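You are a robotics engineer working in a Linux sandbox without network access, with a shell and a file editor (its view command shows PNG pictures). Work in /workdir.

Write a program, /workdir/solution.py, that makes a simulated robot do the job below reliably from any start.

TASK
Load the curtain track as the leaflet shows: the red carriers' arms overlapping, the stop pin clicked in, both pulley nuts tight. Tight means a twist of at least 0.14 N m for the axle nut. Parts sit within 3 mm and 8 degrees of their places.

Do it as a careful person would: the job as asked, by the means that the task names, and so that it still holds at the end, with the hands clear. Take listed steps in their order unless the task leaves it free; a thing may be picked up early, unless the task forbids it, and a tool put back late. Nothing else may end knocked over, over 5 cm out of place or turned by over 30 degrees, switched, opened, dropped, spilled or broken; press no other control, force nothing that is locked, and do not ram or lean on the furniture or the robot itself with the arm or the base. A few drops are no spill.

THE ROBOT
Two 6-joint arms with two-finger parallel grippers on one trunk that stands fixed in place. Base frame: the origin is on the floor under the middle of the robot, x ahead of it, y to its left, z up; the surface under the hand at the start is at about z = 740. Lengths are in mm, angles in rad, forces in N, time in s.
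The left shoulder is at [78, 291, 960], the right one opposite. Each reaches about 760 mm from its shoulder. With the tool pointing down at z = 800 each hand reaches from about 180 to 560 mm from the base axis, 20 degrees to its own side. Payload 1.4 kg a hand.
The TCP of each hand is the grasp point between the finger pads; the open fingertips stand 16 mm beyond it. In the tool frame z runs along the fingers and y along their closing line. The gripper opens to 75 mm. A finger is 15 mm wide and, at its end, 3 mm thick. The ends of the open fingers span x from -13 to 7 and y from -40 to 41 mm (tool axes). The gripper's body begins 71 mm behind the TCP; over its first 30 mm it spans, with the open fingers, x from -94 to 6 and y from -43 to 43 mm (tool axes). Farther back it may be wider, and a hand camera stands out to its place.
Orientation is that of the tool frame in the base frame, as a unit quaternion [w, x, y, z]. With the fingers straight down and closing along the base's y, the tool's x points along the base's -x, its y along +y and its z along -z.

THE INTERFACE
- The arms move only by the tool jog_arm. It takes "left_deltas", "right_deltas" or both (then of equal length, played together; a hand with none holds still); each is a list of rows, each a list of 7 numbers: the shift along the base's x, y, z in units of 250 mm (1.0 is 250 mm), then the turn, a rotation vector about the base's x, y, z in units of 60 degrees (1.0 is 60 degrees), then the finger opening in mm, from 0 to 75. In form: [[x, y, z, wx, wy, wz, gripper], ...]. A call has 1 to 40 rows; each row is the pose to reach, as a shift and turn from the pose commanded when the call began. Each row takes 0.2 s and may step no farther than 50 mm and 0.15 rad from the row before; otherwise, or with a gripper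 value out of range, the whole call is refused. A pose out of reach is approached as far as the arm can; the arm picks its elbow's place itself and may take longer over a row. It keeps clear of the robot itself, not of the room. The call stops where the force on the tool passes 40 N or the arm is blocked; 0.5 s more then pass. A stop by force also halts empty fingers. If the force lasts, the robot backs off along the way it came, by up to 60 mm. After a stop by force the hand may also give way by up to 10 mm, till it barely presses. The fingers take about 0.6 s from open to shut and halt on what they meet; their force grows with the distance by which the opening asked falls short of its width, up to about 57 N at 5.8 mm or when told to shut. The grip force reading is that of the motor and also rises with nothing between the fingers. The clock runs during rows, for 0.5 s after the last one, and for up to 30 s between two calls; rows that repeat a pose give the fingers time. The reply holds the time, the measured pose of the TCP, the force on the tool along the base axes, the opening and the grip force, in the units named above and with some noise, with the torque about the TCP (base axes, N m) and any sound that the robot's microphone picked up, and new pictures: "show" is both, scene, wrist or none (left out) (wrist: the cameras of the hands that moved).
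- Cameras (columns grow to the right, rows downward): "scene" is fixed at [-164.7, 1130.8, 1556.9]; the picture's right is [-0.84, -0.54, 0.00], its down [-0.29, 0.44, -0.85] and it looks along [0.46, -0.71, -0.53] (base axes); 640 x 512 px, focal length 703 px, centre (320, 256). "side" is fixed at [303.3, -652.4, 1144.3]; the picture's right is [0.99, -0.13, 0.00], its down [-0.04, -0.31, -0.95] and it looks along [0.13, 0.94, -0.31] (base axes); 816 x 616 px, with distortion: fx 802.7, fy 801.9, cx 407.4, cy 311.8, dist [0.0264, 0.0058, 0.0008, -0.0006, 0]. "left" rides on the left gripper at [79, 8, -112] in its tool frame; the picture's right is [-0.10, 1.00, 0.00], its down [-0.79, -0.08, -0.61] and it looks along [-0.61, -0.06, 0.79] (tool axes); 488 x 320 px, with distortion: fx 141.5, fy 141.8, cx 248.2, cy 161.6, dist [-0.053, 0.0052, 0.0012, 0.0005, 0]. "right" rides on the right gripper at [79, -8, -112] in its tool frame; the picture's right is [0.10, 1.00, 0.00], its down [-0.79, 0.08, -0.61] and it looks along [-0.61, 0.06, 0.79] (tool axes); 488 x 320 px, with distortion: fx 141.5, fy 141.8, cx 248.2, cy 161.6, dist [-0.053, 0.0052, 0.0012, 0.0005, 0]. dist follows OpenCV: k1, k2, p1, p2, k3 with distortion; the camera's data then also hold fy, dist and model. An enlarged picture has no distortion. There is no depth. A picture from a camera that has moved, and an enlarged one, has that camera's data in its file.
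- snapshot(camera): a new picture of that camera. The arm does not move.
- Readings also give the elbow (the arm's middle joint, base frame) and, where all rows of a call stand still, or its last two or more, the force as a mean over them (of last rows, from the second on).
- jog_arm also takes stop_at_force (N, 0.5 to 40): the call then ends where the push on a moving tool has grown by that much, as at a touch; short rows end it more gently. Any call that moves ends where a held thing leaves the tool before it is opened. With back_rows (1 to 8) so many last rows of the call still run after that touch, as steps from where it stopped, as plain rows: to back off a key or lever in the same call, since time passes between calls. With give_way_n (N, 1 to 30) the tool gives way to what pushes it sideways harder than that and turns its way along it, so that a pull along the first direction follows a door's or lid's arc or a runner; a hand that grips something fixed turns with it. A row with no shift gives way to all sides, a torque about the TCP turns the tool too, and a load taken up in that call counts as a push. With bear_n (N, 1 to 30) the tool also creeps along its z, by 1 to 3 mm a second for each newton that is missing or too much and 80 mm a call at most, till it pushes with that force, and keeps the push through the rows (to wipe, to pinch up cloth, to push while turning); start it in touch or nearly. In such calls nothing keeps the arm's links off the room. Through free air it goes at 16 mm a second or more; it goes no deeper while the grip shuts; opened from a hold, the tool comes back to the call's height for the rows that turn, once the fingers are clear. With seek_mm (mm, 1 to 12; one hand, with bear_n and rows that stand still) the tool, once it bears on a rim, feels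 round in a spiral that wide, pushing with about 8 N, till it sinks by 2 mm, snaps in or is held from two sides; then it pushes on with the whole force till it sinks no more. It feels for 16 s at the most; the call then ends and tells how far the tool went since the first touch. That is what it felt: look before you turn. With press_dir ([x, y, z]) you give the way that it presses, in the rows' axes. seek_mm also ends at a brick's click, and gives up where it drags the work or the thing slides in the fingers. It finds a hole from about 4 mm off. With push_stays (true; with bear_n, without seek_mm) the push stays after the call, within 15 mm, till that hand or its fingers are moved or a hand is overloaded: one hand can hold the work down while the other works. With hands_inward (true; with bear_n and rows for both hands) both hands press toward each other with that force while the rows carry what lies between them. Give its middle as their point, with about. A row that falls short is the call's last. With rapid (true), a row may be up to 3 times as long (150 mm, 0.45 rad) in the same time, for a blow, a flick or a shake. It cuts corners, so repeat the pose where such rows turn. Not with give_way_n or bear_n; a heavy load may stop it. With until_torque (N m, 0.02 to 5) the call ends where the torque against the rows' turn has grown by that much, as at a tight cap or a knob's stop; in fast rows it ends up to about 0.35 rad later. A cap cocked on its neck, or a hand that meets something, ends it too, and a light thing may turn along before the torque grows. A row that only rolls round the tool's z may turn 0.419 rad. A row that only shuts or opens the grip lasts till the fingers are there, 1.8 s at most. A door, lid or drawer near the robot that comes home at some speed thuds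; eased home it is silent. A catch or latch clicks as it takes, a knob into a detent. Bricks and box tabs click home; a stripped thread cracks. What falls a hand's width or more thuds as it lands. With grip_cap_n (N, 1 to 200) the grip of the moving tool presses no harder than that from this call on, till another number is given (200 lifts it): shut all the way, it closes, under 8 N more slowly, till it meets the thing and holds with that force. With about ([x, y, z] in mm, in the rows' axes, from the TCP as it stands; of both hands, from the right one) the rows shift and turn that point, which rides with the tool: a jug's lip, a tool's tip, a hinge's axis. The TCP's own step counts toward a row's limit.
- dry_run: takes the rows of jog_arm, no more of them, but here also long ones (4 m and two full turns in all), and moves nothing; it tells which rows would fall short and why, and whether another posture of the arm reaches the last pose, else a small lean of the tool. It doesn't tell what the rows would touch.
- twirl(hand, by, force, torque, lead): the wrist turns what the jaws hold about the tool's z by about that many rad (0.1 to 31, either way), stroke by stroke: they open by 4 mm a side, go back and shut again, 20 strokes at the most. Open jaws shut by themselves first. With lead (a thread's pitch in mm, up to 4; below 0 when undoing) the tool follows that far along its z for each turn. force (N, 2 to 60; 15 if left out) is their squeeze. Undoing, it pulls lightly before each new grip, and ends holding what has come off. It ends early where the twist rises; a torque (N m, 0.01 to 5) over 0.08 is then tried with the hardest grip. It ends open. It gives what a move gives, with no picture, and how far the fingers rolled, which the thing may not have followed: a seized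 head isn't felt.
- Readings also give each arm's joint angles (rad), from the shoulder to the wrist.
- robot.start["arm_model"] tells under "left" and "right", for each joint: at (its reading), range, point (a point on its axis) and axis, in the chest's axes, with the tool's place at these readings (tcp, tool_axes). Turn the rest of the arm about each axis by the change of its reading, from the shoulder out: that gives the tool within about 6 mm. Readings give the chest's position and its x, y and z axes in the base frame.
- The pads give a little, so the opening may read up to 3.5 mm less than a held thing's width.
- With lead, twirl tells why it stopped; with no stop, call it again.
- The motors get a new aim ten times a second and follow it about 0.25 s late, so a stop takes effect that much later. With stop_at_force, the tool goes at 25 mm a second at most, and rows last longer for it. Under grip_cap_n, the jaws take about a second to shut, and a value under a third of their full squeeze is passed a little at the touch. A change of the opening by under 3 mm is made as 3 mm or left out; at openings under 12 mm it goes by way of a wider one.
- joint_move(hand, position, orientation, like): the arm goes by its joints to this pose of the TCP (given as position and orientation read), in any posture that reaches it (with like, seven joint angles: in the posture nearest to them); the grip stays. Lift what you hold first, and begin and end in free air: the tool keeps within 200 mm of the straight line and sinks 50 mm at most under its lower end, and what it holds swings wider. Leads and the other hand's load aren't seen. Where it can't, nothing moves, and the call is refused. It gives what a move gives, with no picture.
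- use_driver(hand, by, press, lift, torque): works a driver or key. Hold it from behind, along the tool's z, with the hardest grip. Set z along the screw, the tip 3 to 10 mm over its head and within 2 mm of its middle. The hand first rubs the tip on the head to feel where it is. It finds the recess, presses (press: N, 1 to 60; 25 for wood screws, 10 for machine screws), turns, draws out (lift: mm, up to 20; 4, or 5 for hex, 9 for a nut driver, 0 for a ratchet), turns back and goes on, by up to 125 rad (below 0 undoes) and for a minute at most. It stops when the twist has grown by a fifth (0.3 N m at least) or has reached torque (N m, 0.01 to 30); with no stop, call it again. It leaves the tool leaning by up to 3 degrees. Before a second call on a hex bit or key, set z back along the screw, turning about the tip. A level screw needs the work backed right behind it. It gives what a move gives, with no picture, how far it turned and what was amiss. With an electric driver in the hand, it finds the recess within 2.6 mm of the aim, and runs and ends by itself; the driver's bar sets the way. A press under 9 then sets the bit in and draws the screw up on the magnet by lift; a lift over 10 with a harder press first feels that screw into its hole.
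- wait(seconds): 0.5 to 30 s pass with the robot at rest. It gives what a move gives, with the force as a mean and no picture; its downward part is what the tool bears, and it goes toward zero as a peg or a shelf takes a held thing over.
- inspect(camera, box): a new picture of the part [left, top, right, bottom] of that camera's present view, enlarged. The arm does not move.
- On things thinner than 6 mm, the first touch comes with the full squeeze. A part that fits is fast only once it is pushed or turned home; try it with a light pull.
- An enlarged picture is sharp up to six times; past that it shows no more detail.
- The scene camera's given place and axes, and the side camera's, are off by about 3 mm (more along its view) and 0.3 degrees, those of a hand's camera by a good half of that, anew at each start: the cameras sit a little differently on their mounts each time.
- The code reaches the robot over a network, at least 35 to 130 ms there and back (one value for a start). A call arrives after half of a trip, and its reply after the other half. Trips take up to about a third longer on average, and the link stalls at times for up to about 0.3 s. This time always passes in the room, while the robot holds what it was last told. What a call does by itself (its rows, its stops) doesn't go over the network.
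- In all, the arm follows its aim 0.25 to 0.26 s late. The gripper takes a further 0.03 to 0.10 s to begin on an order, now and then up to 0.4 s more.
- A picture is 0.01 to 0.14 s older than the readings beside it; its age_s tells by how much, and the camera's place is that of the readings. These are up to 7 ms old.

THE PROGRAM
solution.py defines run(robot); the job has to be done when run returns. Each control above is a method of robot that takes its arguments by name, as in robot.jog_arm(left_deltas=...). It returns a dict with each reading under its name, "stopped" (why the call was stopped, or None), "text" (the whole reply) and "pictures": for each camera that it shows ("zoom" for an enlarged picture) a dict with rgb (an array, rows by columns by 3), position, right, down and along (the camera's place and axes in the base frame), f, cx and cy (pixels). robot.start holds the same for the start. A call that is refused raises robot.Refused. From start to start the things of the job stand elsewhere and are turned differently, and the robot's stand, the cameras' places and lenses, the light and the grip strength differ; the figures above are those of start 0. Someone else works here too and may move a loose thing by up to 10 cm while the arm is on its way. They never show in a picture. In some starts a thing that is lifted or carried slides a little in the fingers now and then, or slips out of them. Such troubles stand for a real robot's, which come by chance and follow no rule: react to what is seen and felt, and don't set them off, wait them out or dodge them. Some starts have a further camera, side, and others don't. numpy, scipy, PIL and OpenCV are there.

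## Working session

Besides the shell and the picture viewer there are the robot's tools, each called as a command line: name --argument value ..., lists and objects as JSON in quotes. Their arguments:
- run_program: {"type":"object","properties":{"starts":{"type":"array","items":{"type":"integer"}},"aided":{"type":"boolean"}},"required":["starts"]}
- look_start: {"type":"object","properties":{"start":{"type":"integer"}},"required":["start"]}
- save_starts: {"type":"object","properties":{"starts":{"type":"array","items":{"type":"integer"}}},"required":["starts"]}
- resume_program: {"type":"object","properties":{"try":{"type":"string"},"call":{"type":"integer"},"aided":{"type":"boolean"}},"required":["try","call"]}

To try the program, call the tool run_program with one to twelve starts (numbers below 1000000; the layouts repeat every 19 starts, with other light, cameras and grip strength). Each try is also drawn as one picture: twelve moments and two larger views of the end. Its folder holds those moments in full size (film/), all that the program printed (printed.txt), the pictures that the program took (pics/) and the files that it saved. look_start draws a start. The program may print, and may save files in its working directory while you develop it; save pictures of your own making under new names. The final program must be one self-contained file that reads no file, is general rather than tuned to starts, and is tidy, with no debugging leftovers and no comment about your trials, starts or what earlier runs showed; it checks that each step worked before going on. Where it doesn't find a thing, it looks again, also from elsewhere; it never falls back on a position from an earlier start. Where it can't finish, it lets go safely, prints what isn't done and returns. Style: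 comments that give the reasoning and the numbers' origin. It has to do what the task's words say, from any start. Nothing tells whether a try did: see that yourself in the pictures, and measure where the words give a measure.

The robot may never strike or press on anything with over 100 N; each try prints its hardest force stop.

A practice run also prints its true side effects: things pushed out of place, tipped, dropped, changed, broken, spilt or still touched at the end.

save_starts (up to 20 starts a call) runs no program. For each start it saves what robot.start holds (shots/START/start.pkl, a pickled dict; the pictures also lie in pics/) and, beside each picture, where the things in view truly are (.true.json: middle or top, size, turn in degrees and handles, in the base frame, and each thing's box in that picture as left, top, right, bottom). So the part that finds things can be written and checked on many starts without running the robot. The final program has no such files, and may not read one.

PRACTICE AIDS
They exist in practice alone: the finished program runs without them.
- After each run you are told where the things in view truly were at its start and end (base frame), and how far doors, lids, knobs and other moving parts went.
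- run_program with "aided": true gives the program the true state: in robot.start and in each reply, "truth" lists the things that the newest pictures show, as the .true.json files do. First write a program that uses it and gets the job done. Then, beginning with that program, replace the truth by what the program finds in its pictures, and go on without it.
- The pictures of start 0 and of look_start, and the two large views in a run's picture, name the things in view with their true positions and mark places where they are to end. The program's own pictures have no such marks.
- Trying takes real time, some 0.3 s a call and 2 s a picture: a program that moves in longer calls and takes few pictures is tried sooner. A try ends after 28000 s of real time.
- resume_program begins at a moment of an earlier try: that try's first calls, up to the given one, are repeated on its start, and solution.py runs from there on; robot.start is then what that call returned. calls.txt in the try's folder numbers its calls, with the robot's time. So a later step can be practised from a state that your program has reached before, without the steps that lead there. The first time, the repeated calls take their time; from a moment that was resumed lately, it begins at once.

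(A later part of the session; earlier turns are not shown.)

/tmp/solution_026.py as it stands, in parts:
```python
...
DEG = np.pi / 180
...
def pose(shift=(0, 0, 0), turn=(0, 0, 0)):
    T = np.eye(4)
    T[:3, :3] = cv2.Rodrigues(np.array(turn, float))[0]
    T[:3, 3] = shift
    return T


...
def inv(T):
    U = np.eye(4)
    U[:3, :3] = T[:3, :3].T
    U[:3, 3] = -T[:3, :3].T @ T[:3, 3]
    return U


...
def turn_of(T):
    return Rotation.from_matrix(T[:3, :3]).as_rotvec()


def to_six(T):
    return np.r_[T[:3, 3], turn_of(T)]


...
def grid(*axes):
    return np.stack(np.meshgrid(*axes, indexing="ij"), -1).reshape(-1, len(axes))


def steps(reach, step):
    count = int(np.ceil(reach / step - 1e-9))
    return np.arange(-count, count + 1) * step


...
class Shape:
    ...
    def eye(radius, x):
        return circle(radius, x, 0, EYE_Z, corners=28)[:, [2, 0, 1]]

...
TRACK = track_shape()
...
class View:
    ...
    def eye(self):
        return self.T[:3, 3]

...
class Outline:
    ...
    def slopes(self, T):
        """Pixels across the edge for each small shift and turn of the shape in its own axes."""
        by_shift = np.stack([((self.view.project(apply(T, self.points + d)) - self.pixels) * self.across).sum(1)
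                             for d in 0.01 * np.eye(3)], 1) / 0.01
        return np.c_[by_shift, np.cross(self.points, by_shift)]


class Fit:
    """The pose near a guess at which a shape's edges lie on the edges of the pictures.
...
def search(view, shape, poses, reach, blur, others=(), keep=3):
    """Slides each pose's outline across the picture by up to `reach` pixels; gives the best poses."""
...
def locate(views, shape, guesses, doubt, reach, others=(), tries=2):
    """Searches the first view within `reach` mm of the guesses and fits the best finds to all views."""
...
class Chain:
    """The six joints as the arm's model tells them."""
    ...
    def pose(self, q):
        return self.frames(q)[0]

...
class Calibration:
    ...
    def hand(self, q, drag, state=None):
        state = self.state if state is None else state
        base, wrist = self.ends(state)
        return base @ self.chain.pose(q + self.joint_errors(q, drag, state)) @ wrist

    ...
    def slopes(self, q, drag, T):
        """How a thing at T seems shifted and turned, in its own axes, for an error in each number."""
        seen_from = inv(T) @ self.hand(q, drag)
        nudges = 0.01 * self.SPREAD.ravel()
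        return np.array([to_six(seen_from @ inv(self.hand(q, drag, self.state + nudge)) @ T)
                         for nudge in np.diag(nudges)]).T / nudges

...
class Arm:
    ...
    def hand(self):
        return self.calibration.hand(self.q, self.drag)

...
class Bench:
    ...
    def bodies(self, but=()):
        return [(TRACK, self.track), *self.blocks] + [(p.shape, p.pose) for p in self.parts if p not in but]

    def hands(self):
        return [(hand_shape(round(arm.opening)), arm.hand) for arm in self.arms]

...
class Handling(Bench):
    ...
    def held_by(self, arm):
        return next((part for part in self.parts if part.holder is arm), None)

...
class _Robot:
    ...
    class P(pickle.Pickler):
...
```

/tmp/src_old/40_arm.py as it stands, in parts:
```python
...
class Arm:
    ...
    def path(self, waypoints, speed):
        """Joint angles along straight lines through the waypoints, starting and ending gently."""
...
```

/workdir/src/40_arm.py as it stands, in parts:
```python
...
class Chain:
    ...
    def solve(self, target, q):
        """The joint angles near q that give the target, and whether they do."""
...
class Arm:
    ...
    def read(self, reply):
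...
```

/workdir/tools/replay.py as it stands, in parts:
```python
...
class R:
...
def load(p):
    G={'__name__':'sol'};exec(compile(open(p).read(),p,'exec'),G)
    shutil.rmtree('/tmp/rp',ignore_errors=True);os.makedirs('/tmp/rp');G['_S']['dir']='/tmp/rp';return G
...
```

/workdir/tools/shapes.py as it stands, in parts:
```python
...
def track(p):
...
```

View /workdir/pics/m.png

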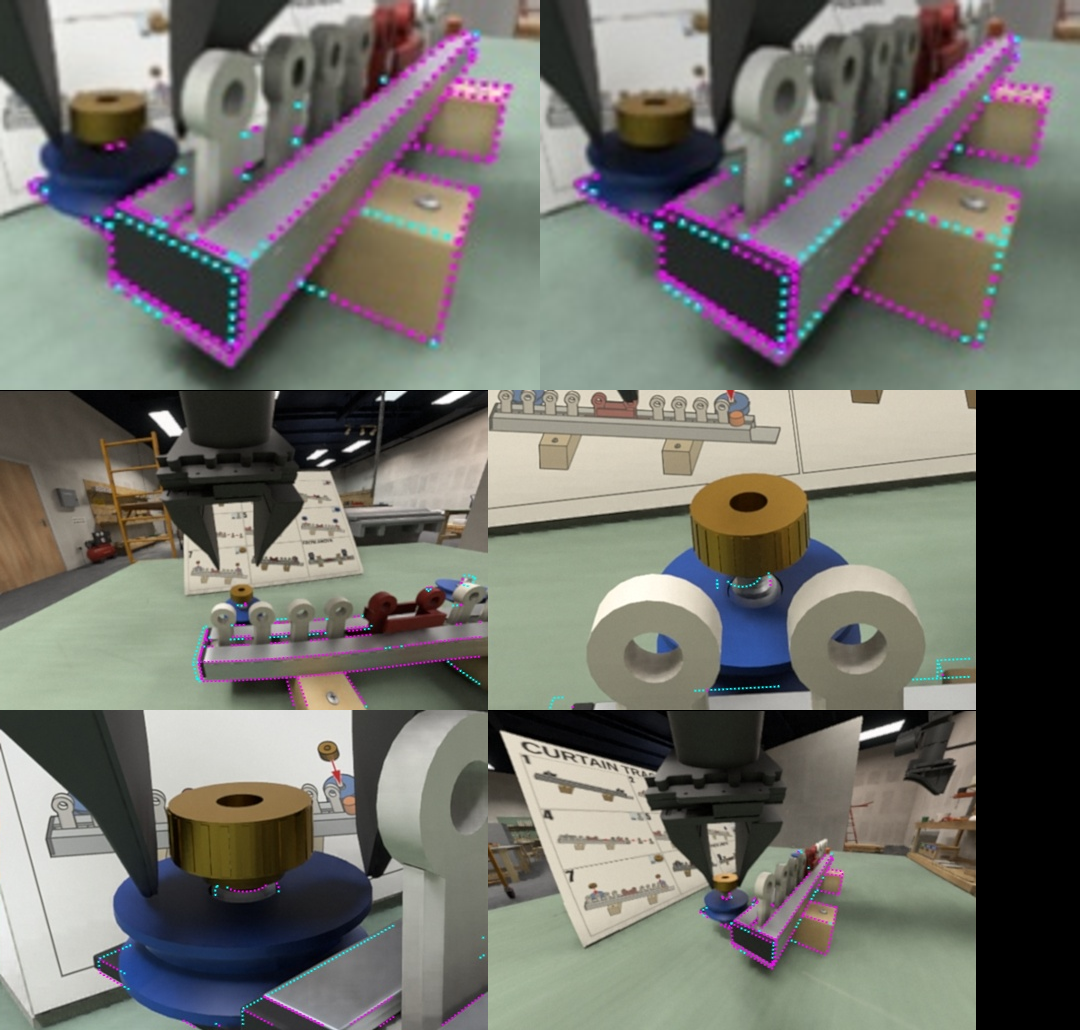

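```bash
cd /workdir && cat > tools/cases.py <<'E'
"""recorded close-ups of a run, with the program's state before each"""
import sys,pickle,glob,os,io,numpy as np
from PIL import Image
sys.path.insert(0,'/workdir/tools')
import replay
def cases(G,run,only=None):
    d='/workdir/runs/'+run;r=replay.R(d);L=r.L;files={};pics=list(r.pics)
    for i,(n,k,rep) in enumerate(L):
        if i and not isinstance(rep,str):
            for c in rep.get('pictures',{}): files[i]=pics.pop(0)
    S=pickle.load(open(d+'/states.pkl','rb'))
    class U(pickle.Unpickler):
        def persistent_load(s,k): return None if k=='robot' else G[k]
    for i in range(1,len(L)-1):
        if L[i][0]=='snapshot' and L[i+1][0]=='inspect' and L[i][1]['camera']==L[i+1][1]['camera'] and (only is None or i+1 in only):
            job=U(io.BytesIO(S[i])).load();arm=getattr(job,L[i][1]['camera']);V=[]
            for j in (i,i+1):
                p=dict(next(iter(L[j][2]['pictures'].values())));p['rgb']=np.array(Image.open(files[j]).convert('RGB'));v=G['View'](p);v.T=arm.hand@arm.mount;V.append(v)
            yield i+1,job,arm,V
E
cat > /tmp/a.py <<'E'
import sys,time;sys.path.insert(0,'/workdir/tools')
from cases import *
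G=replay.load('/tmp/solution_026.py');globals().update({k:v for k,v in G.items() if k[0]!='_'})
np.set_printoptions(precision=1,suppress=True,linewidth=200)
bad={'026_start42':[601,717,738,811,826,833,1159],'026_start49':[37,254,708,791,1027],'026_start50':[548,905],'026_start51':[552,933,976],'026_start55':[689,892,997,1023,1047,1075,1107]}
for run,only in bad.items():
  for n,job,arm,views in cases(G,run,only):
    cal,others=arm.calibration,job.bodies()[1:]+job.hands()
    Gs=cal.slopes(arm.q,arm.drag,job.track);doubt=Gs@cal.covariance@Gs.T+job.FIXED
    def d(f): return (to_six(inv(arm.hand)@job.track@inv(f.T)@arm.hand)*[1,1,1,57,57,57]).round(1),round(f.support,2)
    t=time.time();f=locate(views,TRACK,[job.track],doubt,7,others,tries=2);t1=time.time()
    g=max([f]+[Fit(views,TRACK,job.track,doubt,others,(3,2,1.3,.9),s) for s in search(views[1],TRACK,[f.T],15,1.5,others,keep=2)],key=lambda f:f.support);t2=time.time()
    h=Fit(views,TRACK,job.track,doubt,others,(8,5,3,2,1.3,.9),f.T)
    k=Fit(views,TRACK,job.track,doubt*9,others,(6,3,2,1.3,.9),f.T)
    print(run[-2:],n,f.count,*d(f),'|',*d(g),'|',*d(h),'|',*d(k))
E
OMP_NUM_THREADS=1 python /tmp/a.py | sed 's/  */ /g; s/\[ /[/g'
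```

```text
42 601 207 [-0.3 0.6 0.4 -0.2 -0. -0.1] 0.58 | [-0.3 0.6 0.4 -0.2 -0. -0.1] 0.58 | [-0.3 0.6 0.5 -0.2 -0. -0.1] 0.57 | [-0.2 1. 1.9 -0.5 0.2 0.1] 0.59
42 717 312 [0.8 6.7 -0.5 -1. -0.1 0.5] 0.53 | [2.6 4. -0.8 -0.6 0.1 -0.2] 0.53 | [2.6 4.1 -0.9 -0.6 0.1 -0.2] 0.53 | [-2. 3.5 5.8 -0.2 -0.1 0. ] 0.7
42 738 86 [2.2 -0.2 0.7 -0. 0.3 -0.1] 0.57 | [2.2 -0.2 0.7 -0. 0.3 -0.1] 0.57 | [1.1 -0.4 0.7 0. 0.1 -0.1] 0.48 | [0.9 2. 1.7 -0.4 0.2 0.1] 0.67
42 811 269 [0.9 -6.2 -2.5 1. -0. -0.5] 0.38 | [1.4 -7.9 -5.4 1.3 -0.1 0. ] 0.38 | [0.4 -6.2 -3.1 1. -0.1 -0.4] 0.33 | [0.4 -8.4 2.7 1.1 -0.5 -0.1] 0.62
42 826 405 [0.5 -0.5 0.2 0.2 -0.1 -0.3] 0.5 | [1.1 -0.6 1.5 0.1 0. -0.5] 0.65 | [1.1 -0.6 1.4 0.1 0. -0.5] 0.64 | [1. -0.3 2.8 0.4 0.8 -0.8] 0.71
42 833 422 [3. 0.7 -2.3 -0. 0.7 0.1] 0.53 | [2.4 0.5 -3.9 0.1 0.5 0.3] 0.56 | [2.4 0.5 -4. 0.1 0.5 0.3] 0.55 | [2.5 2.8 -7.7 -0.3 0.9 0. ] 0.78
42 1159 857 [1.2 -0.4 -1.9 0.4 0.2 -0.1] 0.59 | [1.5 3. -3.2 -0.1 0.3 -0.3] 0.62 | [1.2 -0.4 -1.9 0.4 0.2 -0.1] 0.59 | [1.8 -1.1 -5. -0.3 0.4 -0.3] 0.65
49 37 1123 [2.7 0.2 1.1 -0. 0.4 -0.1] 0.51 | [0.8 -0.2 0.2 -0. 0.2 -0.1] 0.83 | [0.8 -0.2 0.3 -0. 0.2 -0. ] 0.83 | [0.2 -0.3 0.1 -0.1 0.4 -0.1] 0.83
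49 254 730 [-1.6 0.3 -0.4 0.1 -0.2 -0.3] 0.56 | [-0.5 -0. -0. 0.1 -0. 0. ] 0.81 | [-0.5 -0. -0. 0.1 -0. 0. ] 0.81 | [-0.6 0. -0.1 0.1 0.1 0. ] 0.81
49 708 71 [0.3 -0.6 0.1 0.1 0. 0. ] 0.88 | [0.3 -0.6 0.1 0.1 0. 0. ] 0.88 | [0.3 -0.6 0.1 0.1 0. 0. ] 0.88 | [0.7 -1.2 0.4 0.1 0. -0.3] 0.91
49 791 146 [-2.7 2.9 1.4 -0.6 -0.3 -0.2] 0.58 | [-2.8 3.1 1.3 -0.7 -0.4 -0.1] 0.63 | [-2.6 2.9 1.3 -0.6 -0.3 -0.2] 0.6 | [-2.4 4.4 1. -0.6 -0.6 0.1] 0.64
49 1027 574 [-2.6 -0.7 0.5 0.2 -0.3 -0.3] 0.59 | [-0.9 -0.6 0.4 0.1 0. -0.1] 0.85 | [-0.9 -0.5 0.4 0.1 0. -0.1] 0.85 | [-1.4 -0.3 0.3 0.2 0.2 -0. ] 0.85
50 548 233 [-0.3 0.1 -0.1 -0. -0. -0.1] 0.56 | [-0.3 0.1 -0.1 -0. -0. -0.1] 0.56 | [-0.3 0.1 -0.1 -0. -0. -0.1] 0.57 | [-1.3 -0.3 -1.1 0.1 -0. -0.3] 0.59
50 905 523 [0.6 -2.7 0.3 0.6 0.2 0.3] 0.56 | [0.6 -0.9 0.2 0.2 0.1 -0.1] 0.66 | [0.6 -0.9 0.2 0.2 0.1 -0.1] 0.66 | [-0.1 -1.1 0.5 0.2 0.3 -0.1] 0.67
51 552 255 [5.5 0.2 2.5 -0.2 0.8 -0.2] 0.55 | [5.5 0.2 2.5 -0.2 0.8 -0.2] 0.55 | [0.4 -0.5 0.1 0.1 0.1 -0.1] 0.4 | [5. 4.5 3.5 -0.8 1. -0.6] 0.73
51 933 611 [3.6 2.8 1.3 -0.5 0.7 0.2] 0.58 | [3.3 2.8 1.1 -0.4 0.7 0.1] 0.58 | [3.3 2.8 1.2 -0.4 0.7 0.1] 0.57 | [3.6 3.1 -0.1 -0.1 0.6 0.1] 0.68
51 976 615 [4.9 2.7 2. -0.5 0.9 0.4] 0.59 | [4.9 2.7 2. -0.5 0.9 0.4] 0.59 | [5. 2.7 2. -0.5 0.9 0.4] 0.59 | [5. 2.9 1.4 -0.2 1.1 0.4] 0.62
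55 689 902 [-0.9 1. 0.4 -0.1 -0.2 0. ] 0.59 | [-0.9 1. 0.4 -0.1 -0.2 0. ] 0.59 | [-0.9 1. 0.4 -0.1 -0.2 0. ] 0.59 | [-1. 1. 0.8 -0.2 -0.2 0.1] 0.6
55 892 466 [-0. 0. -0. -0. -0. 0.] 0.21 | [-0. 0. -0. -0. -0. 0.] 0.21 | [-0. 0. -0. -0. -0. 0.] 0.21 | [1.5 0. 0.8 -0. -0. 0.1] 0.82
55 997 388 [-2.8 1. 1.2 -0.3 -0.2 0.5] 0.58 | [-2. -0. 1.8 -0.1 -0.2 0.2] 0.58 | [-2. -0. 1.9 -0.1 -0.2 0.2] 0.59 | [-3.2 -0.2 6. 0.1 -0. 0.4] 0.67
55 1023 398 [-2.6 1. 1. -0.3 -0.2 0.4] 0.55 | [-1.7 -0.1 1.5 -0.1 -0.1 0.1] 0.58 | [-1.7 -0.1 1.4 -0.1 -0.1 0.1] 0.58 | [-3. -0.3 5.5 0.2 -0. 0.2] 0.68
55 1047 417 [-2. -0.8 1.7 -0. -0.1 0.1] 0.57 | [-2. -0.8 1.7 -0. -0.1 0.1] 0.57 | [-2.1 -0.8 1.8 -0. -0.1 0.1] 0.57 | [-3.5 -1.2 5.5 0.2 -0.4 0.4] 0.61
55 1075 467 [-0.9 -0.5 2.1 0.1 -0.2 -0.1] 0.57 | [-1.4 -0.9 3.8 0.1 -0.1 0.1] 0.61 | [-1.5 -1. 4. 0.2 -0.2 0.1] 0.63 | [-1.6 -1. 4.6 0.3 0.1 -0. ] 0.66
55 1107 497 [-2.7 -0.9 2.3 0. -0.2 0.3] 0.54 | [-2.9 -1.4 3.4 0.1 -0.2 0.3] 0.58 | [-2.7 -1.3 3.1 0. -0.1 0.2] 0.57 | [-3.8 -1.6 6.1 0.3 0.2 0.3] 0.66
```

```bash
cd /workdir && cat > /tmp/collect.py <<'E'
import sys,time;sys.path.insert(0,'/workdir/tools')
from cases import *
G=replay.load('/tmp/solution_026.py');globals().update({k:v for k,v in G.items() if k[0]!='_'});cv2.setNumThreads(1)
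for run in sys.argv[1:]:
  out={}
  for n,job,arm,views in cases(G,'026_start'+run):
    cal,others=arm.calibration,job.bodies()[1:]+job.hands()
    Gs=cal.slopes(arm.q,arm.drag,job.track);C=cal.covariance.copy()
    C[24:30,24:30]+=np.diag(np.array([4,4,4,.01,.01,.01])**2)
    doubt=Gs@C@Gs.T+job.FIXED
    guesses,camera=[job.track],views[0].T;wide=not arm.calibrated
    if wide: guesses += [camera @ pose((0, 0, z), (0, pan * DEG, roll * DEG)) @ inv(camera) @ job.track for z, pan, roll in grid(steps(9, 9), steps(3, 3), steps(8, 2))]
    f=locate(views[:1],TRACK,guesses,doubt,60 if wide else 9,others,tries=8 if wide else 2)
    k=Fit(views,TRACK,job.track,doubt,others,(6,3,2,1.3,.9),f.T)
    out[n]=dict(side=arm.side,q=arm.q,drag=arm.drag,seen=inv(arm.hand)@k.T,info=k.information,sup=k.support,cnt=k.count,track=job.track,hand=arm.hand,seen1=inv(arm.hand)@f.T,sup1=f.support,held=job.held_by(arm) is not None)
  pickle.dump(out,open(f'/tmp/sights_{run}.pkl','wb'))
  s=np.array([o['sup'] for o in out.values()]);print(run,len(s),np.percentile(s,[1,5,25,50,95]).round(2),[(n,round(o['sup'],2),o['cnt']) for n,o in out.items() if o['sup']<.62])
E
export OMP_NUM_THREADS=1; (python /tmp/collect.py 40 42 49 > /tmp/o1 &  sleep 2; python /tmp/collect.py 50 51 55; wait; cat /tmp/o1) | sed 's/np.float64//g'
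```

```text
50 239 [0.64 0.68 0.72 0.75 0.81] [(96, (0.58), 478), (548, (0.6), 234)]
51 238 [0.72 0.76 0.8  0.81 0.86] []
55 237 [0.64 0.68 0.76 0.78 0.83] [(689, (0.6), 902), (869, (0.6), 821)]
40 255 [0.66 0.7  0.73 0.75 0.81] [(680, (0.45), 158)]
42 240 [0.64 0.68 0.73 0.74 0.8 ] [(563, (0.51), 869), (601, (0.59), 204)]
49 258 [0.74 0.77 0.81 0.83 0.88] []
```

```bash
cd /workdir && cat > /tmp/tune.py <<'E'
import sys,time;sys.path.insert(0,'/workdir/tools')
from cases import *
G=replay.load('/tmp/solution_026.py');globals().update({k:v for k,v in G.items() if k[0]!='_'})
# linearise once round the recorded estimate, then run linear filters
D=[]
for run in '40 42 49 50 51 55'.split():
    O=pickle.load(open(f'/tmp/sights_{run}.pkl','rb'));S=pickle.load(open(f'/workdir/runs/026_start{run}/states.pkl','rb'));L=pickle.load(open(f'/workdir/runs/026_start{run}/log.pkl','rb'))
    class U(pickle.Unpickler):
        def persistent_load(s,k): return None if k=='robot' else G[k]
    for side in ('left','right'):
        fin=getattr(U(io.BytesIO(S[max(S)])).load(),side).calibration;x0=fin.state.copy();x0[30:]=0;fin.state=x0
        seq=[];ch=fin.chain;q=np.array(L[0][2][side+'_joint angles'])[ch.real];moves=[]
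        for i,(n,k,r) in enumerate(L):
            if n=='jog_arm' and side+'_deltas' in k and not isinstance(r,str):
                q2=np.array(r[side+'_joint angles'])[ch.real];moves.append(abs(q2-q).max());q=q2
            if i in O and O[i]['side']==side and O[i]['sup']>.6 and O[i]['cnt']>80:
                o=O[i];T=o['track'];Gs=fin.slopes(o['q'],o['drag'],T);H=fin.hand(o['q'],o['drag'])
                miss=to_six(inv(T)@H@o['seen'])+Gs@x0
                A=Gs[:,24:30];Ai=np.linalg.inv(A)   # into hand axes
                seq.append((moves,Ai@Gs,Ai@miss,Ai@(np.linalg.inv(o['info']+1e-9*np.eye(6))+Bench.FIXED)@Ai.T,i,o['held']));moves=[]
        D.append((run,side,seq))
pickle.dump(D,open('/tmp/lin.pkl','wb'))
E
cat > /tmp/tune2.py <<'E'
import pickle,numpy as np
from scipy.optimize import minimize
np.set_printoptions(precision=4,suppress=True,linewidth=200)
D=pickle.load(open('/tmp/lin.pkl','rb'))
SP=np.array([[8,8,3,.004,.004,.02],[.03,.03,.03,.04,.04,.06],[1e-4,.002,.003,.008,.008,.008],[.003,1e-4,1e-4,.002,.002,.002],[1,1,1,.003,.003,.003],[.0025,.002,.002,.003,.004,.004]])
def run(jr,hr,rate,floor,rs,sp=SP,show=False):
    nll=0;E=[];Z=[];W=[]
    for name,side,seq in D:
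        s=np.r_[sp[:5].ravel(),jr,hr];x=np.zeros(42);P=np.diag(s**2)
        for c,(moves,G,m,R,i,held) in enumerate(seq):
            for mv in moves:
                sh=min(1,rate*mv);keep=np.r_[np.ones(30),np.full(12,np.sqrt(1-sh))];x=x*keep;P=P*np.outer(keep,keep);P[30:,30:]+=max(sh,floor)*np.diag(s[30:]**2)
            G=np.c_[G,np.eye(6)];v=m-G@x;S=G@P@G.T+R*rs;Si=np.linalg.inv(S);z=v@Si@v
            K=P@G.T@Si;dx=K@v;x=x+dx;P=P-K@G@P;P=(P+P.T)/2
            if c>3: nll+=.5*np.linalg.slogdet(S)[1]+8*np.log1p(z/10);E.append(G[:3]@dx);Z.append(z);W.append((name,side,i))
    E=np.array(E);Z=np.array(Z)
    if show:
        print('nll %.2f'%(nll/len(Z)),'z',np.percentile(Z,[50,90,99,100]).round(1),'corr',np.percentile(np.linalg.norm(E,axis=1),[50,90,99,100]).round(2))
        if show>1: print([(W[i],E[i].round(1)) for i in np.argsort(-Z)[:10]])
    return nll/len(Z)
run(SP[5],np.zeros(6)+1e-6,2,.15,1,show=2)
run(SP[5],[1.5,1.5,1.5,.002,.002,.002],2,.15,1,show=2)
def f(p,show=False):
    e=np.exp(p);sp=SP*np.r_[1,1,e[7:10]][:,None].repeat(6,1).tolist().__add__([[1]*6]).__class__(np.r_[1,1,e[7:10],1][:,None].repeat(6,1).tolist())
    return run(SP[5]*e[0],np.r_[e[1],e[1],e[2],[e[3]*.002]*3],e[4],e[5],e[6],sp,show)
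r=minimize(f,np.log([1,1,1,1,2,.15,1,1,1,1]),method='Powell',options=dict(maxfev=500,xtol=.1,ftol=1e-3));print(np.exp(r.x));f(r.x,2)
E
export OMP_NUM_THREADS=1; python /tmp/tune.py && time python /tmp/tune2.py | sed 's/array//g; s/  */ /g'
```

```text
nll -15.05 z [ 2.4 11.4 70.6 200.1] corr [ 0.64 1.67 5.92 11.27]
[(('55', 'left', 892), ([ 0.7, -0. , 0.7])), (('42', 'left', 811), ([-0.5, -7.9, 5. ])), (('42', 'left', 957), ([-1.1, -2.8, 5.9])), (('49', 'left', 1040), ([-0.1, 0. , 0.6])), (('51', 'left', 942), ([-2.2, 0.2, -2.6])), (('42', 'left', 826), ([-1.8, 2.1, 5.9])), (('51', 'left', 933), ([3.1, 2.4, 0.6])), (('51', 'left', 919), ([5.6, 2.6, 0.4])), (('42', 'left', 717), ([-1.3, 3.5, 4.6])), (('55', 'left', 997), ([-2.7, -0.1, 6.2]))]
nll -14.36 z [ 1.3 5.7 28.9 201.8] corr [ 0.72 1.8 6.62 11.51]
[(('55', 'left', 892), ([0.7, 0. , 0.6])), (('55', 'right', 805), ([10.1, -1.2, 0.8])), (('49', 'left', 1040), ([-0.4, -0.4, 1.8])), (('55', 'left', 894), ([ 0.2, 0. , -0.1])), (('49', 'right', 669), ([9.3, 2.8, 4.4])), (('50', 'right', 657), ([10.4, 3.1, 3.7])), (('42', 'right', 648), ([9. , 4. , 4.3])), (('42', 'left', 568), ([-4.4, -0.6, -2.6])), (('55', 'right', 795), ([-4. , -0.3, -0.2])), (('49', 'right', 662), ([-3.5, -2.3, -1.4]))]
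[0.0555 0.5266 0.5784 0.7503 6.8288 0.4232 0.3226 0.77 0.6596 1.4512]
nll -15.88 z [ 5. 22. 183.2 630.7] corr [ 0.67 1.59 5.76 10.26]
[(('55', 'left', 892), ([0.7, 0. , 0.6])), (('42', 'left', 957), ([-1.5, -3.5, 8.9])), (('51', 'left', 976), ([8.4, 5.6, 1.8])), (('42', 'left', 811), ([ 0.5, -8.8, 5.1])), (('55', 'right', 798), ([-4. , 0.1, -0.2])), (('55', 'right', 795), ([-4.5, -0.2, -0.1])), (('49', 'right', 662), ([-3.8, -2.4, -1.5])), (('50', 'right', 650), ([-4.3, -2. , -1.1])), (('42', 'right', 641), ([-3.6, -2.5, -1.4])), (('51', 'left', 552), ([ 6.3, 4.7, -0.5]))]
real	1m4.008s
user	0m57.287s
sys	0m0.162s
```

```bash
cd /workdir && python - <<'E'
s=open('/tmp/tune2.py').read()
s=s[:s.index('run(SP[5],np.zeros')]
s=s.replace("if c>3: nll+=","if c>3 and np.trace(R[:3,:3])<.5 and max(moves+[0])>lo: nll+=").replace("E.append(G[:3]@dx)","E.append(v[:3])")
s+='''
for lo in (0,.2):
  run(SP[5],np.zeros(6)+1e-6,2,.15,1,show=1)
  for jr,h,r,fl in [(1,1.5,.002,.15),(0,1.5,.004,.15),(0,2,.005,.15),(0,3,.007,.15),(0,3,.007,.3),(0,4,.01,.3)]:
    print(jr,h,r,fl,end=' ');run(SP[5]*jr+1e-9,[h]*3+[r]*3,2,fl,1,show=1)
'''
exec(s)
E
```

```text
nll -15.60 z [  2.6  12.1  70.8 186.6] corr [ 0.72  1.94  6.46 11.33]
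1 1.5 0.002 0.15 nll -14.83 z [ 1.4  6.1 29.8 62.3] corr [ 0.72  1.96  6.77 11.47]
0 1.5 0.004 0.15 nll -15.20 z [  1.8   7.8  56.6 131.2] corr [ 0.72  1.95  6.56 11.4 ]
0 2 0.005 0.15 nll -14.53 z [ 1.3  5.4 36.9 83.5] corr [ 0.74  1.95  6.65 11.51]
0 3 0.007 0.15 nll -13.23 z [ 0.7  3.  21.7 42.9] corr [ 0.74  1.99  6.88 11.6 ]
0 3 0.007 0.3 nll -12.22 z [ 0.5  2.1 11.7 25.9] corr [ 0.75  2.04  6.97 11.6 ]
0 4 0.01 0.3 nll -10.72 z [ 0.3  1.3  6.6 17.1] corr [ 0.76  2.08  7.09 11.62]
nll -12.59 z [  2.3  21.5 131.5 186.6] corr [ 1.11  3.85  7.57 10.26]
1 1.5 0.002 0.15 nll -12.03 z [ 1.3  6.3 24.8 33.3] corr [ 1.01  4.11  8.63 10.13]
0 1.5 0.004 0.15 nll -12.58 z [ 1.5  8.3 37.5 40.5] corr [1.03 4.24 8.41 9.96]
0 2 0.005 0.15 nll -11.76 z [ 1.2  5.4 22.3 24.4] corr [1.05 4.4  8.59 9.9 ]
0 3 0.007 0.15 nll -10.30 z [ 0.7  3.  11.  11.9] corr [1.1  4.7  8.9  9.89]
0 3 0.007 0.3 nll -10.16 z [ 0.7  2.8  9.8 11.8] corr [1.12 4.72 8.85 9.76]
0 4 0.01 0.3 nll -8.68 z [0.4 1.7 5.6 6.8] corr [1.15 4.84 8.9  9.81]
```

```bash
cd /workdir && sed -i "s/,i,o\['held'\]));moves=\[\]/,i,(o['q'],H,ch.frames(o['q']),ch.weight_torques(o['q']),o['drag'])));moves=[]/" /tmp/tune.py && OMP_NUM_THREADS=1 python /tmp/tune.py && cat > /tmp/tune3.py <<'E'
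import pickle,numpy as np
np.set_printoptions(precision=2,suppress=True,linewidth=200)
D=pickle.load(open('/tmp/lin.pkl','rb'))
SP=np.array([[8,8,3,.004,.004,.02],[.03,.03,.03,.04,.04,.06],[1e-4,.002,.003,.008,.008,.008],[.003,1e-4,1e-4,.002,.002,.002],[1,1,1,.003,.003,.003]])
def sk(v): return np.array([[0,-v[2],v[1]],[v[2],0,-v[0]],[-v[1],v[0],0]])
def J(e):
    q,H,(T,pts,ax),tq,drag=e;R=T[:3,:3].T;return np.r_[R@np.cross(ax,T[:3,3]-pts).T,R@ax.T]
def geom(e,a=1.,b=.003):
    q,H,(T,pts,ax),tq,drag=e;R=T[:3,:3].T;C=[]
    for j in range(5):
        u=ax[j];w=pts[j+1]-pts[j] if abs(ax[j]@ax[j+1])>.9 else ax[j+1];w=w-u*(u@w);w/=np.linalg.norm(w);B=np.c_[u,w,np.cross(u,w)]
        C+=[np.r_[R@B*a,0*B],b*np.r_[R@-sk(T[:3,3]-pts[j+1])@B,R@B]]
    return np.hstack(C)
def run(name,feat,sp=SP,h=1.5,r=.004,floor=.15,show=0):
    E=[];W=[];nll=[]
    for run_,side,seq in D:
        k=feat(seq[0][5]).shape[1];s=np.r_[sp.ravel(),np.ones(k),[h]*3,[r]*3];x=np.zeros(len(s));P=np.diag(s**2)
        for c,(moves,G,m,R,i,e) in enumerate(seq):
            for mv in moves:
                sh=min(1,2*mv);keep=np.r_[np.ones(30+k),np.full(6,np.sqrt(1-sh))];x=x*keep;P=P*np.outer(keep,keep);P[-6:,-6:]+=max(sh,floor)*np.diag(s[-6:]**2)
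            G=np.c_[G[:,:30],feat(e),np.eye(6)];v=m-G@x;S=G@P@G.T+R;Si=np.linalg.inv(S)
            K=P@G.T@Si;x=x+K@v;P=P-K@G@P;P=(P+P.T)/2
            if c>3 and np.trace(R[:3,:3])<.5 and max(moves+[0])>.2: E.append(v*[1,1,1,57,57,57]);W.append((run_,side[0],i,e[0],e[3][3:]));nll.append(.5*np.linalg.slogdet(S)[1]+8*np.log1p(v@Si@v/10))
    E=np.array(E);n=np.linalg.norm(E[:,:3],axis=1);print(name,'%.2f'%np.mean(nll),np.percentile(n,[50,90,99,100]))
    for i in np.argsort(-n)[:show]: print(*W[i],E[i].round(1))
none=lambda e:np.zeros((6,0))
if __name__=='__main__':
  run('none',none,show=14)
  run('gain',lambda e:J(e)*e[0]*.01)
  run('sin',lambda e:np.c_[J(e)*np.sin(e[0]),J(e)*np.cos(e[0])]*.01)
  run('sin2',lambda e:np.c_[J(e)*np.sin(2*e[0]),J(e)*np.cos(2*e[0])]*.005)
  run('geom',geom);run('geom3',lambda e:geom(e,3,.01));run('geomT',lambda e:geom(e,3,0));run('geomR',lambda e:geom(e,0,.01))
  run('lin',lambda e:np.kron(e[0][None],np.diag([3,3,3,.01,.01,.01])))
  run('play3',none,SP*np.array([1,1,1,4,1])[:,None]);run('wrist',none,SP*np.array([1,1,1,1,5])[:,None])
E
OMP_NUM_THREADS=1 python /tmp/tune3.py | sed 's/  */ /g'
```

```text
none -12.58 [1.03 4.24 8.41 9.96]
42 l 811 [-0.02 1.14 0.7 0.95 2.12 0.85] [ 1.22 -0.35 -0. ] [ 0.9 -8.6 5. 0.6 0.2 0.1]
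42 l 957 [0.43 1.21 0.55 0.9 1.95 0.53] [ 1.46 -0.23 -0. ] [-1.6 -3.5 8.6 0.3 0.2 0.2]
42 l 826 [-0.23 1.22 0.57 1.08 1.06 -0.87] [ 1.07 0.34 -0. ] [-2.3 3.8 7.5 -0. 0. 0.1]
51 l 919 [0.45 1.21 0.55 0.9 2.03 0.86] [ 1.46 -0.28 -0. ] [ 6.4 3.7 -0.6 0.2 0. 0.1]
55 l 997 [-0.32 1.27 0.5 1.05 1.06 -0.84] [ 1.16 0.33 -0. ] [-2.3 -0.2 7. 0.3 0.1 0.3]
42 l 565 [0.55 1.02 0.93 0.68 1.93 0.5 ] [ 1.52 -0.22 -0. ] [ 4.4 -0.3 5.5 -0.1 0.3 0.3]
55 l 1047 [-0.32 1.28 0.49 1.07 1.06 -0.86] [ 1.13 0.33 -0. ] [-2.6 -0.4 6.3 0.2 0.1 0.3]
51 r 646 [ 0.53 1.04 0.96 0.36 1.09 -0.51] [1.88 0.23 0. ] [ 4.6 3.1 3.7 -0.4 0.7 0.2]
55 l 1023 [-0.32 1.28 0.49 1.05 1.06 -0.86] [ 1.16 0.33 -0. ] [-2. 0.1 6.1 0.2 0.1 0.2]
55 l 1107 [-0.32 1.29 0.48 1.06 1.05 -0.85] [ 1.13 0.33 -0. ] [-2.7 -0.8 5.6 0.2 0.2 0.3]
42 l 858 [-0.23 1.17 0.7 0.95 1.05 -0.87] [ 1.14 0.34 -0. ] [-1.4 1.7 5.5 0.1 0. 0. ]
42 l 880 [-0.23 1.18 0.7 0.96 1.04 -0.87] [ 1.13 0.34 -0. ] [-0.4 1.6 5.3 0.1 0.1 0.1]
42 l 902 [-0.23 1.19 0.67 0.98 1.04 -0.88] [ 1.11 0.34 -0. ] [-1. 1.2 5.2 0.1 -0. 0.1]
42 l 968 [ 0.29 1.17 0.69 0.79 1.26 -0.43] [ 1.49 0.19 -0. ] [-1.1 1.8 4.7 -0.2 0.3 -0.1]
gain -12.73 [1.08 3.57 7.33 8.97]
sin -12.71 [1.09 3.5 7.33 9.12]
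sin2 -12.72 [1.06 3.43 7.23 9.06]
geom -12.70 [1.02 3.53 7.57 8.89]
geom3 -12.65 [1.05 3.31 7.24 8.65]
geomT -12.73 [1.06 3.27 7.3 8.58]
geomR -12.53 [1.02 4.01 8.31 9.82]
lin -12.59 [1.12 3.52 7. 9.99]
play3 -12.55 [1.04 4.22 8.41 9.95]
wrist -12.58 [ 1.03 4.01 8.32 10.35]
```

```bash
cd /workdir && cat > /tmp/tune4.py <<'E'
import sys;sys.path.insert(0,'/tmp')
from tune3 import *
def batch(feat,sp=SP,show=None):
    out=[]
    for run_,side,seq in D:
        if side!='left': continue
        k=feat(seq[0][5]).shape[1];s=np.r_[sp.ravel(),np.ones(k)];A=np.diag(s**-2.);b=0
        Q=np.diag(np.array([1,1,1,.003,.003,.003])**2)
        for moves,G,m,R,i,e in seq:
            G=np.c_[G[:,:30],feat(e)];W=np.linalg.inv(R+Q);A=A+G.T@W@G;b=b+G.T@W@m
        x=np.linalg.solve(A,b)
        for moves,G,m,R,i,e in seq:
            v=(m-np.c_[G[:,:30],feat(e)]@x)
            if np.trace(R[:3,:3])<1:
                out.append(np.linalg.norm(v[:3]))
                if show and run_==show[0] and show[1]<=i<=show[2]: print(i,e[0],e[1][:3,3].round(),(v*[1,1,1,57,57,57]).round(1),(e[1][:3,:3]@v[:3]).round(1))
    return np.percentile(out,[50,90,99,100])
if __name__=='__main__':
  print(batch(none,show=('42',690,1060)))
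E
OMP_NUM_THREADS=1 python /tmp/tune4.py | sed 's/  */ /g'
```

```text
696 [-0.13 0.91 1.15 0.49 1.56 0.01] [628. 376. 838.] [ 0.4 0.9 -3.7 -0.1 -0.2 -0. ] [-2.7 0.7 2.7]
700 [-0.13 0.93 1.17 0.44 1.56 0.01] [629. 376. 826.] [ 0.4 1. -4.5 -0.3 -0.3 -0.1] [-3.3 0.8 3.3]
702 [-0.13 0.93 1.17 0.44 1.56 0.01] [629. 376. 826.] [ 0.4 1. -4.6 -0.3 -0.3 -0.1] [-3.3 0.7 3.3]
706 [-0.13 0.95 1.18 0.42 1.56 0.01] [629. 376. 813.] [-0.1 0.8 -3.7 -0.1 0. -0.1] [-2.3 0.6 2.9]
712 [-0.13 0.93 1.15 0.47 1.56 0. ] [631. 376. 832.] [ 0.1 1.5 -3.6 -0.1 -0.2 -0.2] [-2.5 1.3 2.8]
717 [-0.32 1.22 0.77 0.85 0.95 -0.94] [620. 418. 780.] [-0.7 0.5 1.2 0.2 -0.4 -0.1] [ 1.3 -0.6 -0.4]
747 [-0.41 1.22 0.66 1.03 0.76 -1.09] [606. 445. 819.] [ 0.4 0.5 2.3 0. -0.3 -0.1] [ 1.3 -0.8 -1.7]
772 [0.36 1.09 0.83 0.63 1.6 0.04] [630. 86. 835.] [-0.7 -0.9 1.7 0.2 -0.4 0.2] [ 1.3 -1.4 -0.9]
780 [0.36 1.09 0.87 0.59 1.61 0.04] [629. 89. 825.] [-0.2 -0.5 2. 0.3 -0.2 0.3] [ 1.1 -0.9 -1.5]
782 [0.36 1.09 0.87 0.59 1.61 0.04] [629. 89. 825.] [ 0.1 -0.5 1.9 0.2 -0.1 0.4] [ 0.9 -0.8 -1.5]
786 [0.36 1.11 0.86 0.59 1.61 0.05] [629. 88. 815.] [-0.3 -1. 2.6 0.6 -0.1 0.1] [ 1.4 -1.6 -1.9]
792 [0.36 1.09 0.81 0.65 1.6 0.05] [629. 87. 836.] [-0.1 -0.8 3.5 0.2 -0.2 0.2] [ 1.8 -1.5 -2.8]
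811 [-0.02 1.14 0.7 0.95 2.12 0.85] [629. 369. 833.] [-0.6 -6.1 4.2 0.4 0.1 0.1] [ 6.8 -1. -2.9]
813 [-0.02 1.14 0.7 0.95 2.12 0.85] [629. 369. 833.] [-0.6 -6.1 4.3 0.5 0.1 0.1] [ 6.8 -0.9 -3. ]
817 [-0.02 1.14 0.73 0.93 2.14 0.85] [623. 373. 826.] [-1.2 -4.3 4.8 0.5 0.3 -0.1] [ 5.7 0.8 -3.1]
820 [-0.02 1.13 0.74 0.92 2.13 0.86] [624. 371. 825.] [-0.7 -3.7 5.2 0.5 0.3 0.1] [ 5.1 1.1 -3.7]
823 [-0.02 1.15 0.71 0.94 2.11 0.86] [626. 371. 825.] [-0.9 -5. 4.1 0.6 0.1 0.1] [ 5.9 -0.2 -2.7]
826 [-0.23 1.22 0.57 1.08 1.06 -0.87] [624. 382. 822.] [-1. 2. 4.2 -0. -0.2 0. ] [ 3.8 -0.9 -2.8]
828 [-0.23 1.22 0.57 1.08 1.06 -0.87] [624. 382. 822.] [-1. 2. 4.3 -0. -0.2 0. ] [ 3.8 -0.9 -2.8]
833 [-0.13 0.89 1.12 0.57 1.57 -0.01] [623. 377. 856.] [ 0.7 1.6 -4.7 0.1 -1.2 -0.2] [-3.6 1.3 3.3]
835 [-0.13 0.89 1.12 0.57 1.57 -0.01] [623. 377. 856.] [ 0.3 1.3 -3.4 -0. -0.2 -0.1] [-2.4 1.1 2.6]
858 [-0.23 1.17 0.7 0.95 1.05 -0.87] [627. 381. 814.] [-0.6 0.6 3. 0.1 -0.2 -0. ] [ 2.1 -1.2 -1.9]
880 [-0.23 1.18 0.7 0.96 1.04 -0.87] [626. 381. 813.] [ 0.2 0.6 3.1 0.1 -0.2 0. ] [ 1.7 -0.8 -2.6]
902 [-0.23 1.19 0.67 0.98 1.04 -0.88] [626. 381. 811.] [-0.5 0.3 3.5 0.1 -0.2 0. ] [ 2. -1.6 -2.4]
924 [-0.23 1.19 0.68 0.96 1.04 -0.88] [627. 382. 811.] [-0.3 0.5 3.2 0.1 -0.1 -0. ] [ 2. -1.2 -2.3]
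934 [-0.23 1.17 0.73 0.92 1.06 -0.83] [627. 382. 810.] [-0.3 0.2 2.3 0.2 -0.2 -0.1] [ 1.4 -1. -1.6]
957 [0.43 1.21 0.55 0.9 1.95 0.53] [624. 87. 840.] [-1.5 -3.1 8.1 0.3 0.2 0.2] [ 6.6 -1.9 -5.5]
962 [0.43 1.21 0.59 0.87 1.95 0.53] [623. 87. 828.] [-1.3 -2.8 7.7 0.2 0.5 0.2] [ 6.1 -1.7 -5.4]
965 [0.43 1.18 0.66 0.8 1.95 0.53] [623. 86. 823.] [-1. -2.3 6.6 0.1 0.5 0.3] [ 5.2 -1.3 -4.6]
968 [ 0.29 1.17 0.69 0.79 1.26 -0.43] [626. 93. 822.] [-0.8 1.2 4.3 -0.1 0.2 -0.1] [ 3.1 -1.7 -2.9]
973 [0.36 1.07 0.77 0.72 1.59 0.05] [626. 88. 854.] [ 0.4 -0.3 3.8 0.3 -0.3 0.2] [ 1.8 -0.9 -3.2]
975 [0.36 1.07 0.77 0.72 1.59 0.05] [626. 88. 854.] [ 0.4 -0.3 3.8 0.2 -0.2 0.2] [ 1.8 -1. -3.2]
997 [ 0.29 1.19 0.67 0.77 1.24 -0.44] [630. 89. 818.] [ 0.3 1.4 4.5 -0.1 0.3 -0.1] [ 2.7 -1. -3.7]
1019 [ 0.29 1.19 0.68 0.78 1.25 -0.44] [628. 89. 820.] [ 0.2 1.6 4.6 -0.1 0.3 -0.2] [ 3. -1. -3.7]
1041 [ 0.3 1.21 0.65 0.79 1.25 -0.43] [629. 89. 815.] [ 0.1 1.3 5.2 -0.1 0.3 -0.2] [ 3. -1.5 -4.2]
[ 0.74 2.07 6.43 10.9 ]
```

```bash
cd /workdir && cat > /tmp/tune5.py <<'E'
import sys;sys.path.insert(0,'/tmp')
from tune4 import *
print('none',batch(none))
for r in range(5):
    m=np.ones(5);m[r]=10;print('row',r,batch(none,SP*m[:,None]))
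print('gain',batch(lambda e:J(e)*e[0]*.1))
for j in range(6): print('gain',j,batch(lambda e:(J(e)*e[0]*.1)[:,j:j+1]),batch(lambda e:np.c_[J(e)*np.sin(2*e[0]),J(e)*np.cos(2*e[0])][:,j::6]*.03))
print('sin2',batch(lambda e:np.c_[J(e)*np.sin(2*e[0]),J(e)*np.cos(2*e[0])]*.03))
print('geomT',batch(lambda e:geom(e,20,0)));print('geomR',batch(lambda e:geom(e,0,.05)))
print('scale',batch(lambda e:np.r_[e[1][:3,:3].T*(e[1][:3,3]-[550,200,800])*.03,np.zeros((3,3))]))
E
OMP_NUM_THREADS=1 python /tmp/tune5.py | sed 's/  */ /g'
```

```text
none [ 0.74 2.07 6.43 10.9 ]
row 0 [ 0.74 2.07 6.42 10.9 ]
row 1 [ 0.74 2.07 6.42 10.89]
row 2 [ 0.74 2.07 6.41 10.86]
row 3 [ 0.74 2.07 6.43 10.9 ]
row 4 [ 0.74 2.07 6.49 10.87]
gain [0.71 1.64 4.56 7.92]
gain 0 [ 0.73 1.96 5.82 10.21] [ 0.73 1.94 5.86 10.25]
gain 1 [0.74 1.73 5.13 9.16] [0.75 1.79 5.26 8.91]
gain 2 [ 0.74 2.08 6.42 10.41] [0.77 2.03 6.11 8.59]
gain 3 [ 0.73 1.99 6.22 10.22] [0.74 1.96 6.11 9.89]
gain 4 [ 0.74 2.08 6.43 10.9 ] [ 0.74 2.1 6.36 10.88]
gain 5 [ 0.74 2.06 6.39 10.91] [ 0.74 2.06 6.38 10.89]
sin2 [0.71 1.67 4.41 6.33]
geomT [0.73 1.77 4.88 8.05]
geomR [0.71 1.76 5.33 9.01]
scale [0.74 1.94 5.62 9.45]
```

```bash
cd /workdir && cat > /tmp/tune5.py <<'E'
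import sys;sys.path.insert(0,'/tmp')
from tune4 import *
m=np.array([1,1,1,0,0,0])[:,None]
print('pos',batch(lambda e:J(e)*m*.05))
print('pos+sag',batch(lambda e:np.c_[J(e)*m*.05,J(e)*m*e[3]*.01]))
rng=np.random.default_rng(0)
for l in (1,.5,.25):
  W=rng.normal(size=(20,6))/l
  f=lambda e:np.kron(np.r_[np.sin(W@e[0]),np.cos(W@e[0])][None]/20**.5,np.diag([4,4,4,.01,.01,.01]))
  print('gp',l,batch(f));run('gp',f)
for j in range(6):
  f=lambda e:np.kron((e[0][j]-.7)**np.arange(1,4)[None],np.diag([30,30,30,.01,.01,.01]));print('poly',j,batch(f))
for k in (3,4,6,8): print('sin',k,batch(lambda e:np.c_[J(e)*np.sin(k*e[0]),J(e)*np.cos(k*e[0])]*.03))
E
OMP_NUM_THREADS=1 python /tmp/tune5.py | sed 's/  */ /g'
cat > /tmp/a.py <<'E'
import sys,time;sys.path.insert(0,'/workdir/tools')
from cases import *
G=replay.load('/tmp/solution_026.py');globals().update({k:v for k,v in G.items() if k[0]!='_'})
np.set_printoptions(precision=3,suppress=True,linewidth=200)
L=pickle.load(open('/workdir/runs/026_start42/log.pkl','rb'));O=pickle.load(open('/tmp/sights_42.pkl','rb'))
ch=Chain(L[0][2]['arm_model']['left'],np.array(L[0][2]['chest position']))
for i in (60,100,568,696,712,772,811,826,835,858,957,968,975):
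    i=min(O,key=lambda k:abs(k-i));r=[l[2] for l in L[:i] if l[0]=='jog_arm'][-1];q=np.array(r['left_joint angles'])[ch.real];o=O[i]
    true=o['track']@inv(o['seen']);rd=ch.pose(o['q'])
    print(i,q,(ch.pose(q)-rd)[:3,3].round(1),'true-read',(true-rd)[:3,3].round(1),(turn_of(true@inv(rd))*57).round(1))
E
python /tmp/a.py| sed 's/  */ /g'
```

```text
pos [0.71 1.85 5.75 9.38]
pos+sag [0.72 1.82 4.93 9.26]
gp 1 [0.59 1.1 2.46 4.98]
gp -12.65 [1.07 2.67 5.8 7.66]
gp 0.5 [0.49 0.99 2.01 4.93]
gp -12.25 [1.06 3.52 5.72 9.41]
gp 0.25 [0.51 1.03 2.32 5.07]
gp -11.89 [1.28 3.42 6.97 9.36]
poly 0 [0.7 2.02 6.09 9.41]
poly 1 [0.68 1.41 3.36 5.33]
poly 2 [0.67 1.35 3.1 4.97]
poly 3 [0.71 1.69 4.53 8.44]
poly 4 [0.7 1.76 5.24 9.59]
poly 5 [0.71 1.72 5.07 9.59]
sin 3 [0.71 1.68 4.72 6.67]
sin 4 [0.71 1.7 4.75 7.06]
sin 6 [0.72 1.69 5.05 7.81]
sin 8 [0.71 1.86 5.36 9.25]
59 [0.274 0.761 1.494 0.297 1.789 0.227] [0.2 0.4 0.2] true-read [-1.5 -2.1 9.6] [-0.6 -4.2 -1.6]
99 [0.356 0.304 2.243 0.096 1.929 0.499] [ 0. 0.4 -0.4] true-read [-0.8 -2. 11.2] [-1.5 -3.1 -1.7]
568 [0.548 1.028 0.93 0.663 1.932 0.496] [0.3 0.4 0.1] true-read [ 0.4 -5.2 4.5] [-1.8 -3.3 -2. ]
696 [-0.127 0.913 1.152 0.49 1.562 0.009] [-0.2 -0.5 -0.6] true-read [-1.9 6.2 9.1] [ 1. -4.5 -1.6]
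712 [-0.126 0.929 1.15 0.469 1.562 0.002] [ 0.3 -0.2 -0.1] true-read [-1.8 6.7 9.2] [ 0.8 -4.5 -1.5]
772 [0.365 1.087 0.829 0.63 1.6 0.044] [-0.3 -0.4 -0.3] true-read [ 4.9 -2.3 4.5] [-1.1 -4.5 -1.9]
811 [-0.016 1.14 0.696 0.946 2.119 0.855] [0.3 0.4 0.5] true-read [ 7.9 0.9 -2.1] [-0.8 -3.5 -1.9]
826 [-0.234 1.22 0.569 1.075 1.058 -0.867] [-0.3 0.7 -0.2] true-read [11.7 4. -2.3] [ 0.9 -5.5 -1.6]
835 [-0.127 0.885 1.121 0.565 1.567 -0.007] [ 0.3 -0.2 0. ] true-read [-0.9 6.7 8.7] [ 0.8 -4.6 -1.6]
858 [-0.232 1.178 0.695 0.953 1.045 -0.867] [ 0.1 -0.2 -0.4] true-read [ 8.8 3.8 -0.4] [ 0.9 -5.4 -1.7]
957 [0.426 1.211 0.543 0.902 1.948 0.527] [ 0.5 0.4 -0.2] true-read [ 9.7 -4.8 -2.8] [-1.5 -3.1 -2. ]
968 [ 0.291 1.176 0.682 0.789 1.262 -0.431] [ 0.4 0.7 -0. ] true-read [ 8.9 -5.1 0.9] [-0.8 -4.7 -1.7]
975 [0.361 1.075 0.77 0.724 1.592 0.047] [-0.1 0.1 -0.6] true-read [ 6.2 -2.2 1.8] [-1.1 -4.4 -2. ]
```

```bash
cd /workdir && cat > /tmp/tune5.py <<'E'
import sys;sys.path.insert(0,'/tmp')
from tune4 import *
def base(e,phi): return np.kron(phi[None],np.r_[e[1][:3,:3].T,np.zeros((3,3))])
def hand(e,phi): return np.kron(phi[None],np.eye(6)[:,:3])
def bumps(x,lo,hi,l): return np.exp(-((x-np.arange(lo,hi,l))/l)**2/1.5)
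def t(name,f,**k): print(batch(f),end=' ');run(name,f,**k)
for ax in (base,hand):
  t('elbow',lambda e:ax(e,3*bumps(e[0][2],.3,2.8,.4)))
  t('elbow+sh',lambda e:ax(e,3*np.r_[bumps(e[0][2],.3,2.8,.4),bumps(e[0][1],-.2,1.8,.4)]))
  t('sincos',lambda e:ax(e,3*np.r_[np.sin(2*e[0]),np.cos(2*e[0])]))
  t('sincos3',lambda e:ax(e,3*np.r_[np.sin(3*e[0][:3]),np.cos(3*e[0][:3])]))
  t('sincos3b',lambda e:ax(e,5*np.r_[np.sin(2*e[0][:3]),np.cos(2*e[0][:3])]))
  t('elbow+lin',lambda e:ax(e,3*np.r_[bumps(e[0][2],.3,2.8,.4),e[0][[0,1,3,4]]]))
E
OMP_NUM_THREADS=1 python /tmp/tune5.py | sed 's/  */ /g'
```

```text
[0.59 1.16 2.24 4.84] elbow -13.04 [1.04 2.59 5.38 5.87]
[0.57 1.14 2.21 4.83] elbow+sh -13.03 [1.02 2.49 5.08 5.76]
[0.6 1.23 2.76 4.98] sincos -12.75 [1.05 2.91 5.83 6.86]
[0.62 1.35 3.02 4.92] sincos3 -12.82 [1.05 3.03 5.7 7.26]
[0.65 1.37 3.24 5.44] sincos3b -12.84 [1.03 2.93 5.59 7.54]
[0.57 1.13 2.28 4.78] elbow+lin -12.95 [1.03 2.54 5.48 5.99]
[0.61 1.31 2.85 4.83] elbow -12.92 [1.11 2.9 6.15 8.27]
[0.6 1.28 2.88 4.78] elbow+sh -12.89 [1.1 2.77 6.13 8.33]
[0.63 1.3 2.82 4.92] sincos -12.69 [1.02 2.98 6.84 8.59]
[0.65 1.43 3.37 4.89] sincos3 -12.70 [1.15 3.11 5.92 7.93]
[0.67 1.46 3.38 5.45] sincos3b -12.70 [1.16 3.06 7.51 7.95]
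[0.6 1.24 2.79 4.81] elbow+lin -12.85 [1.09 2.75 5.9 8.41]
```

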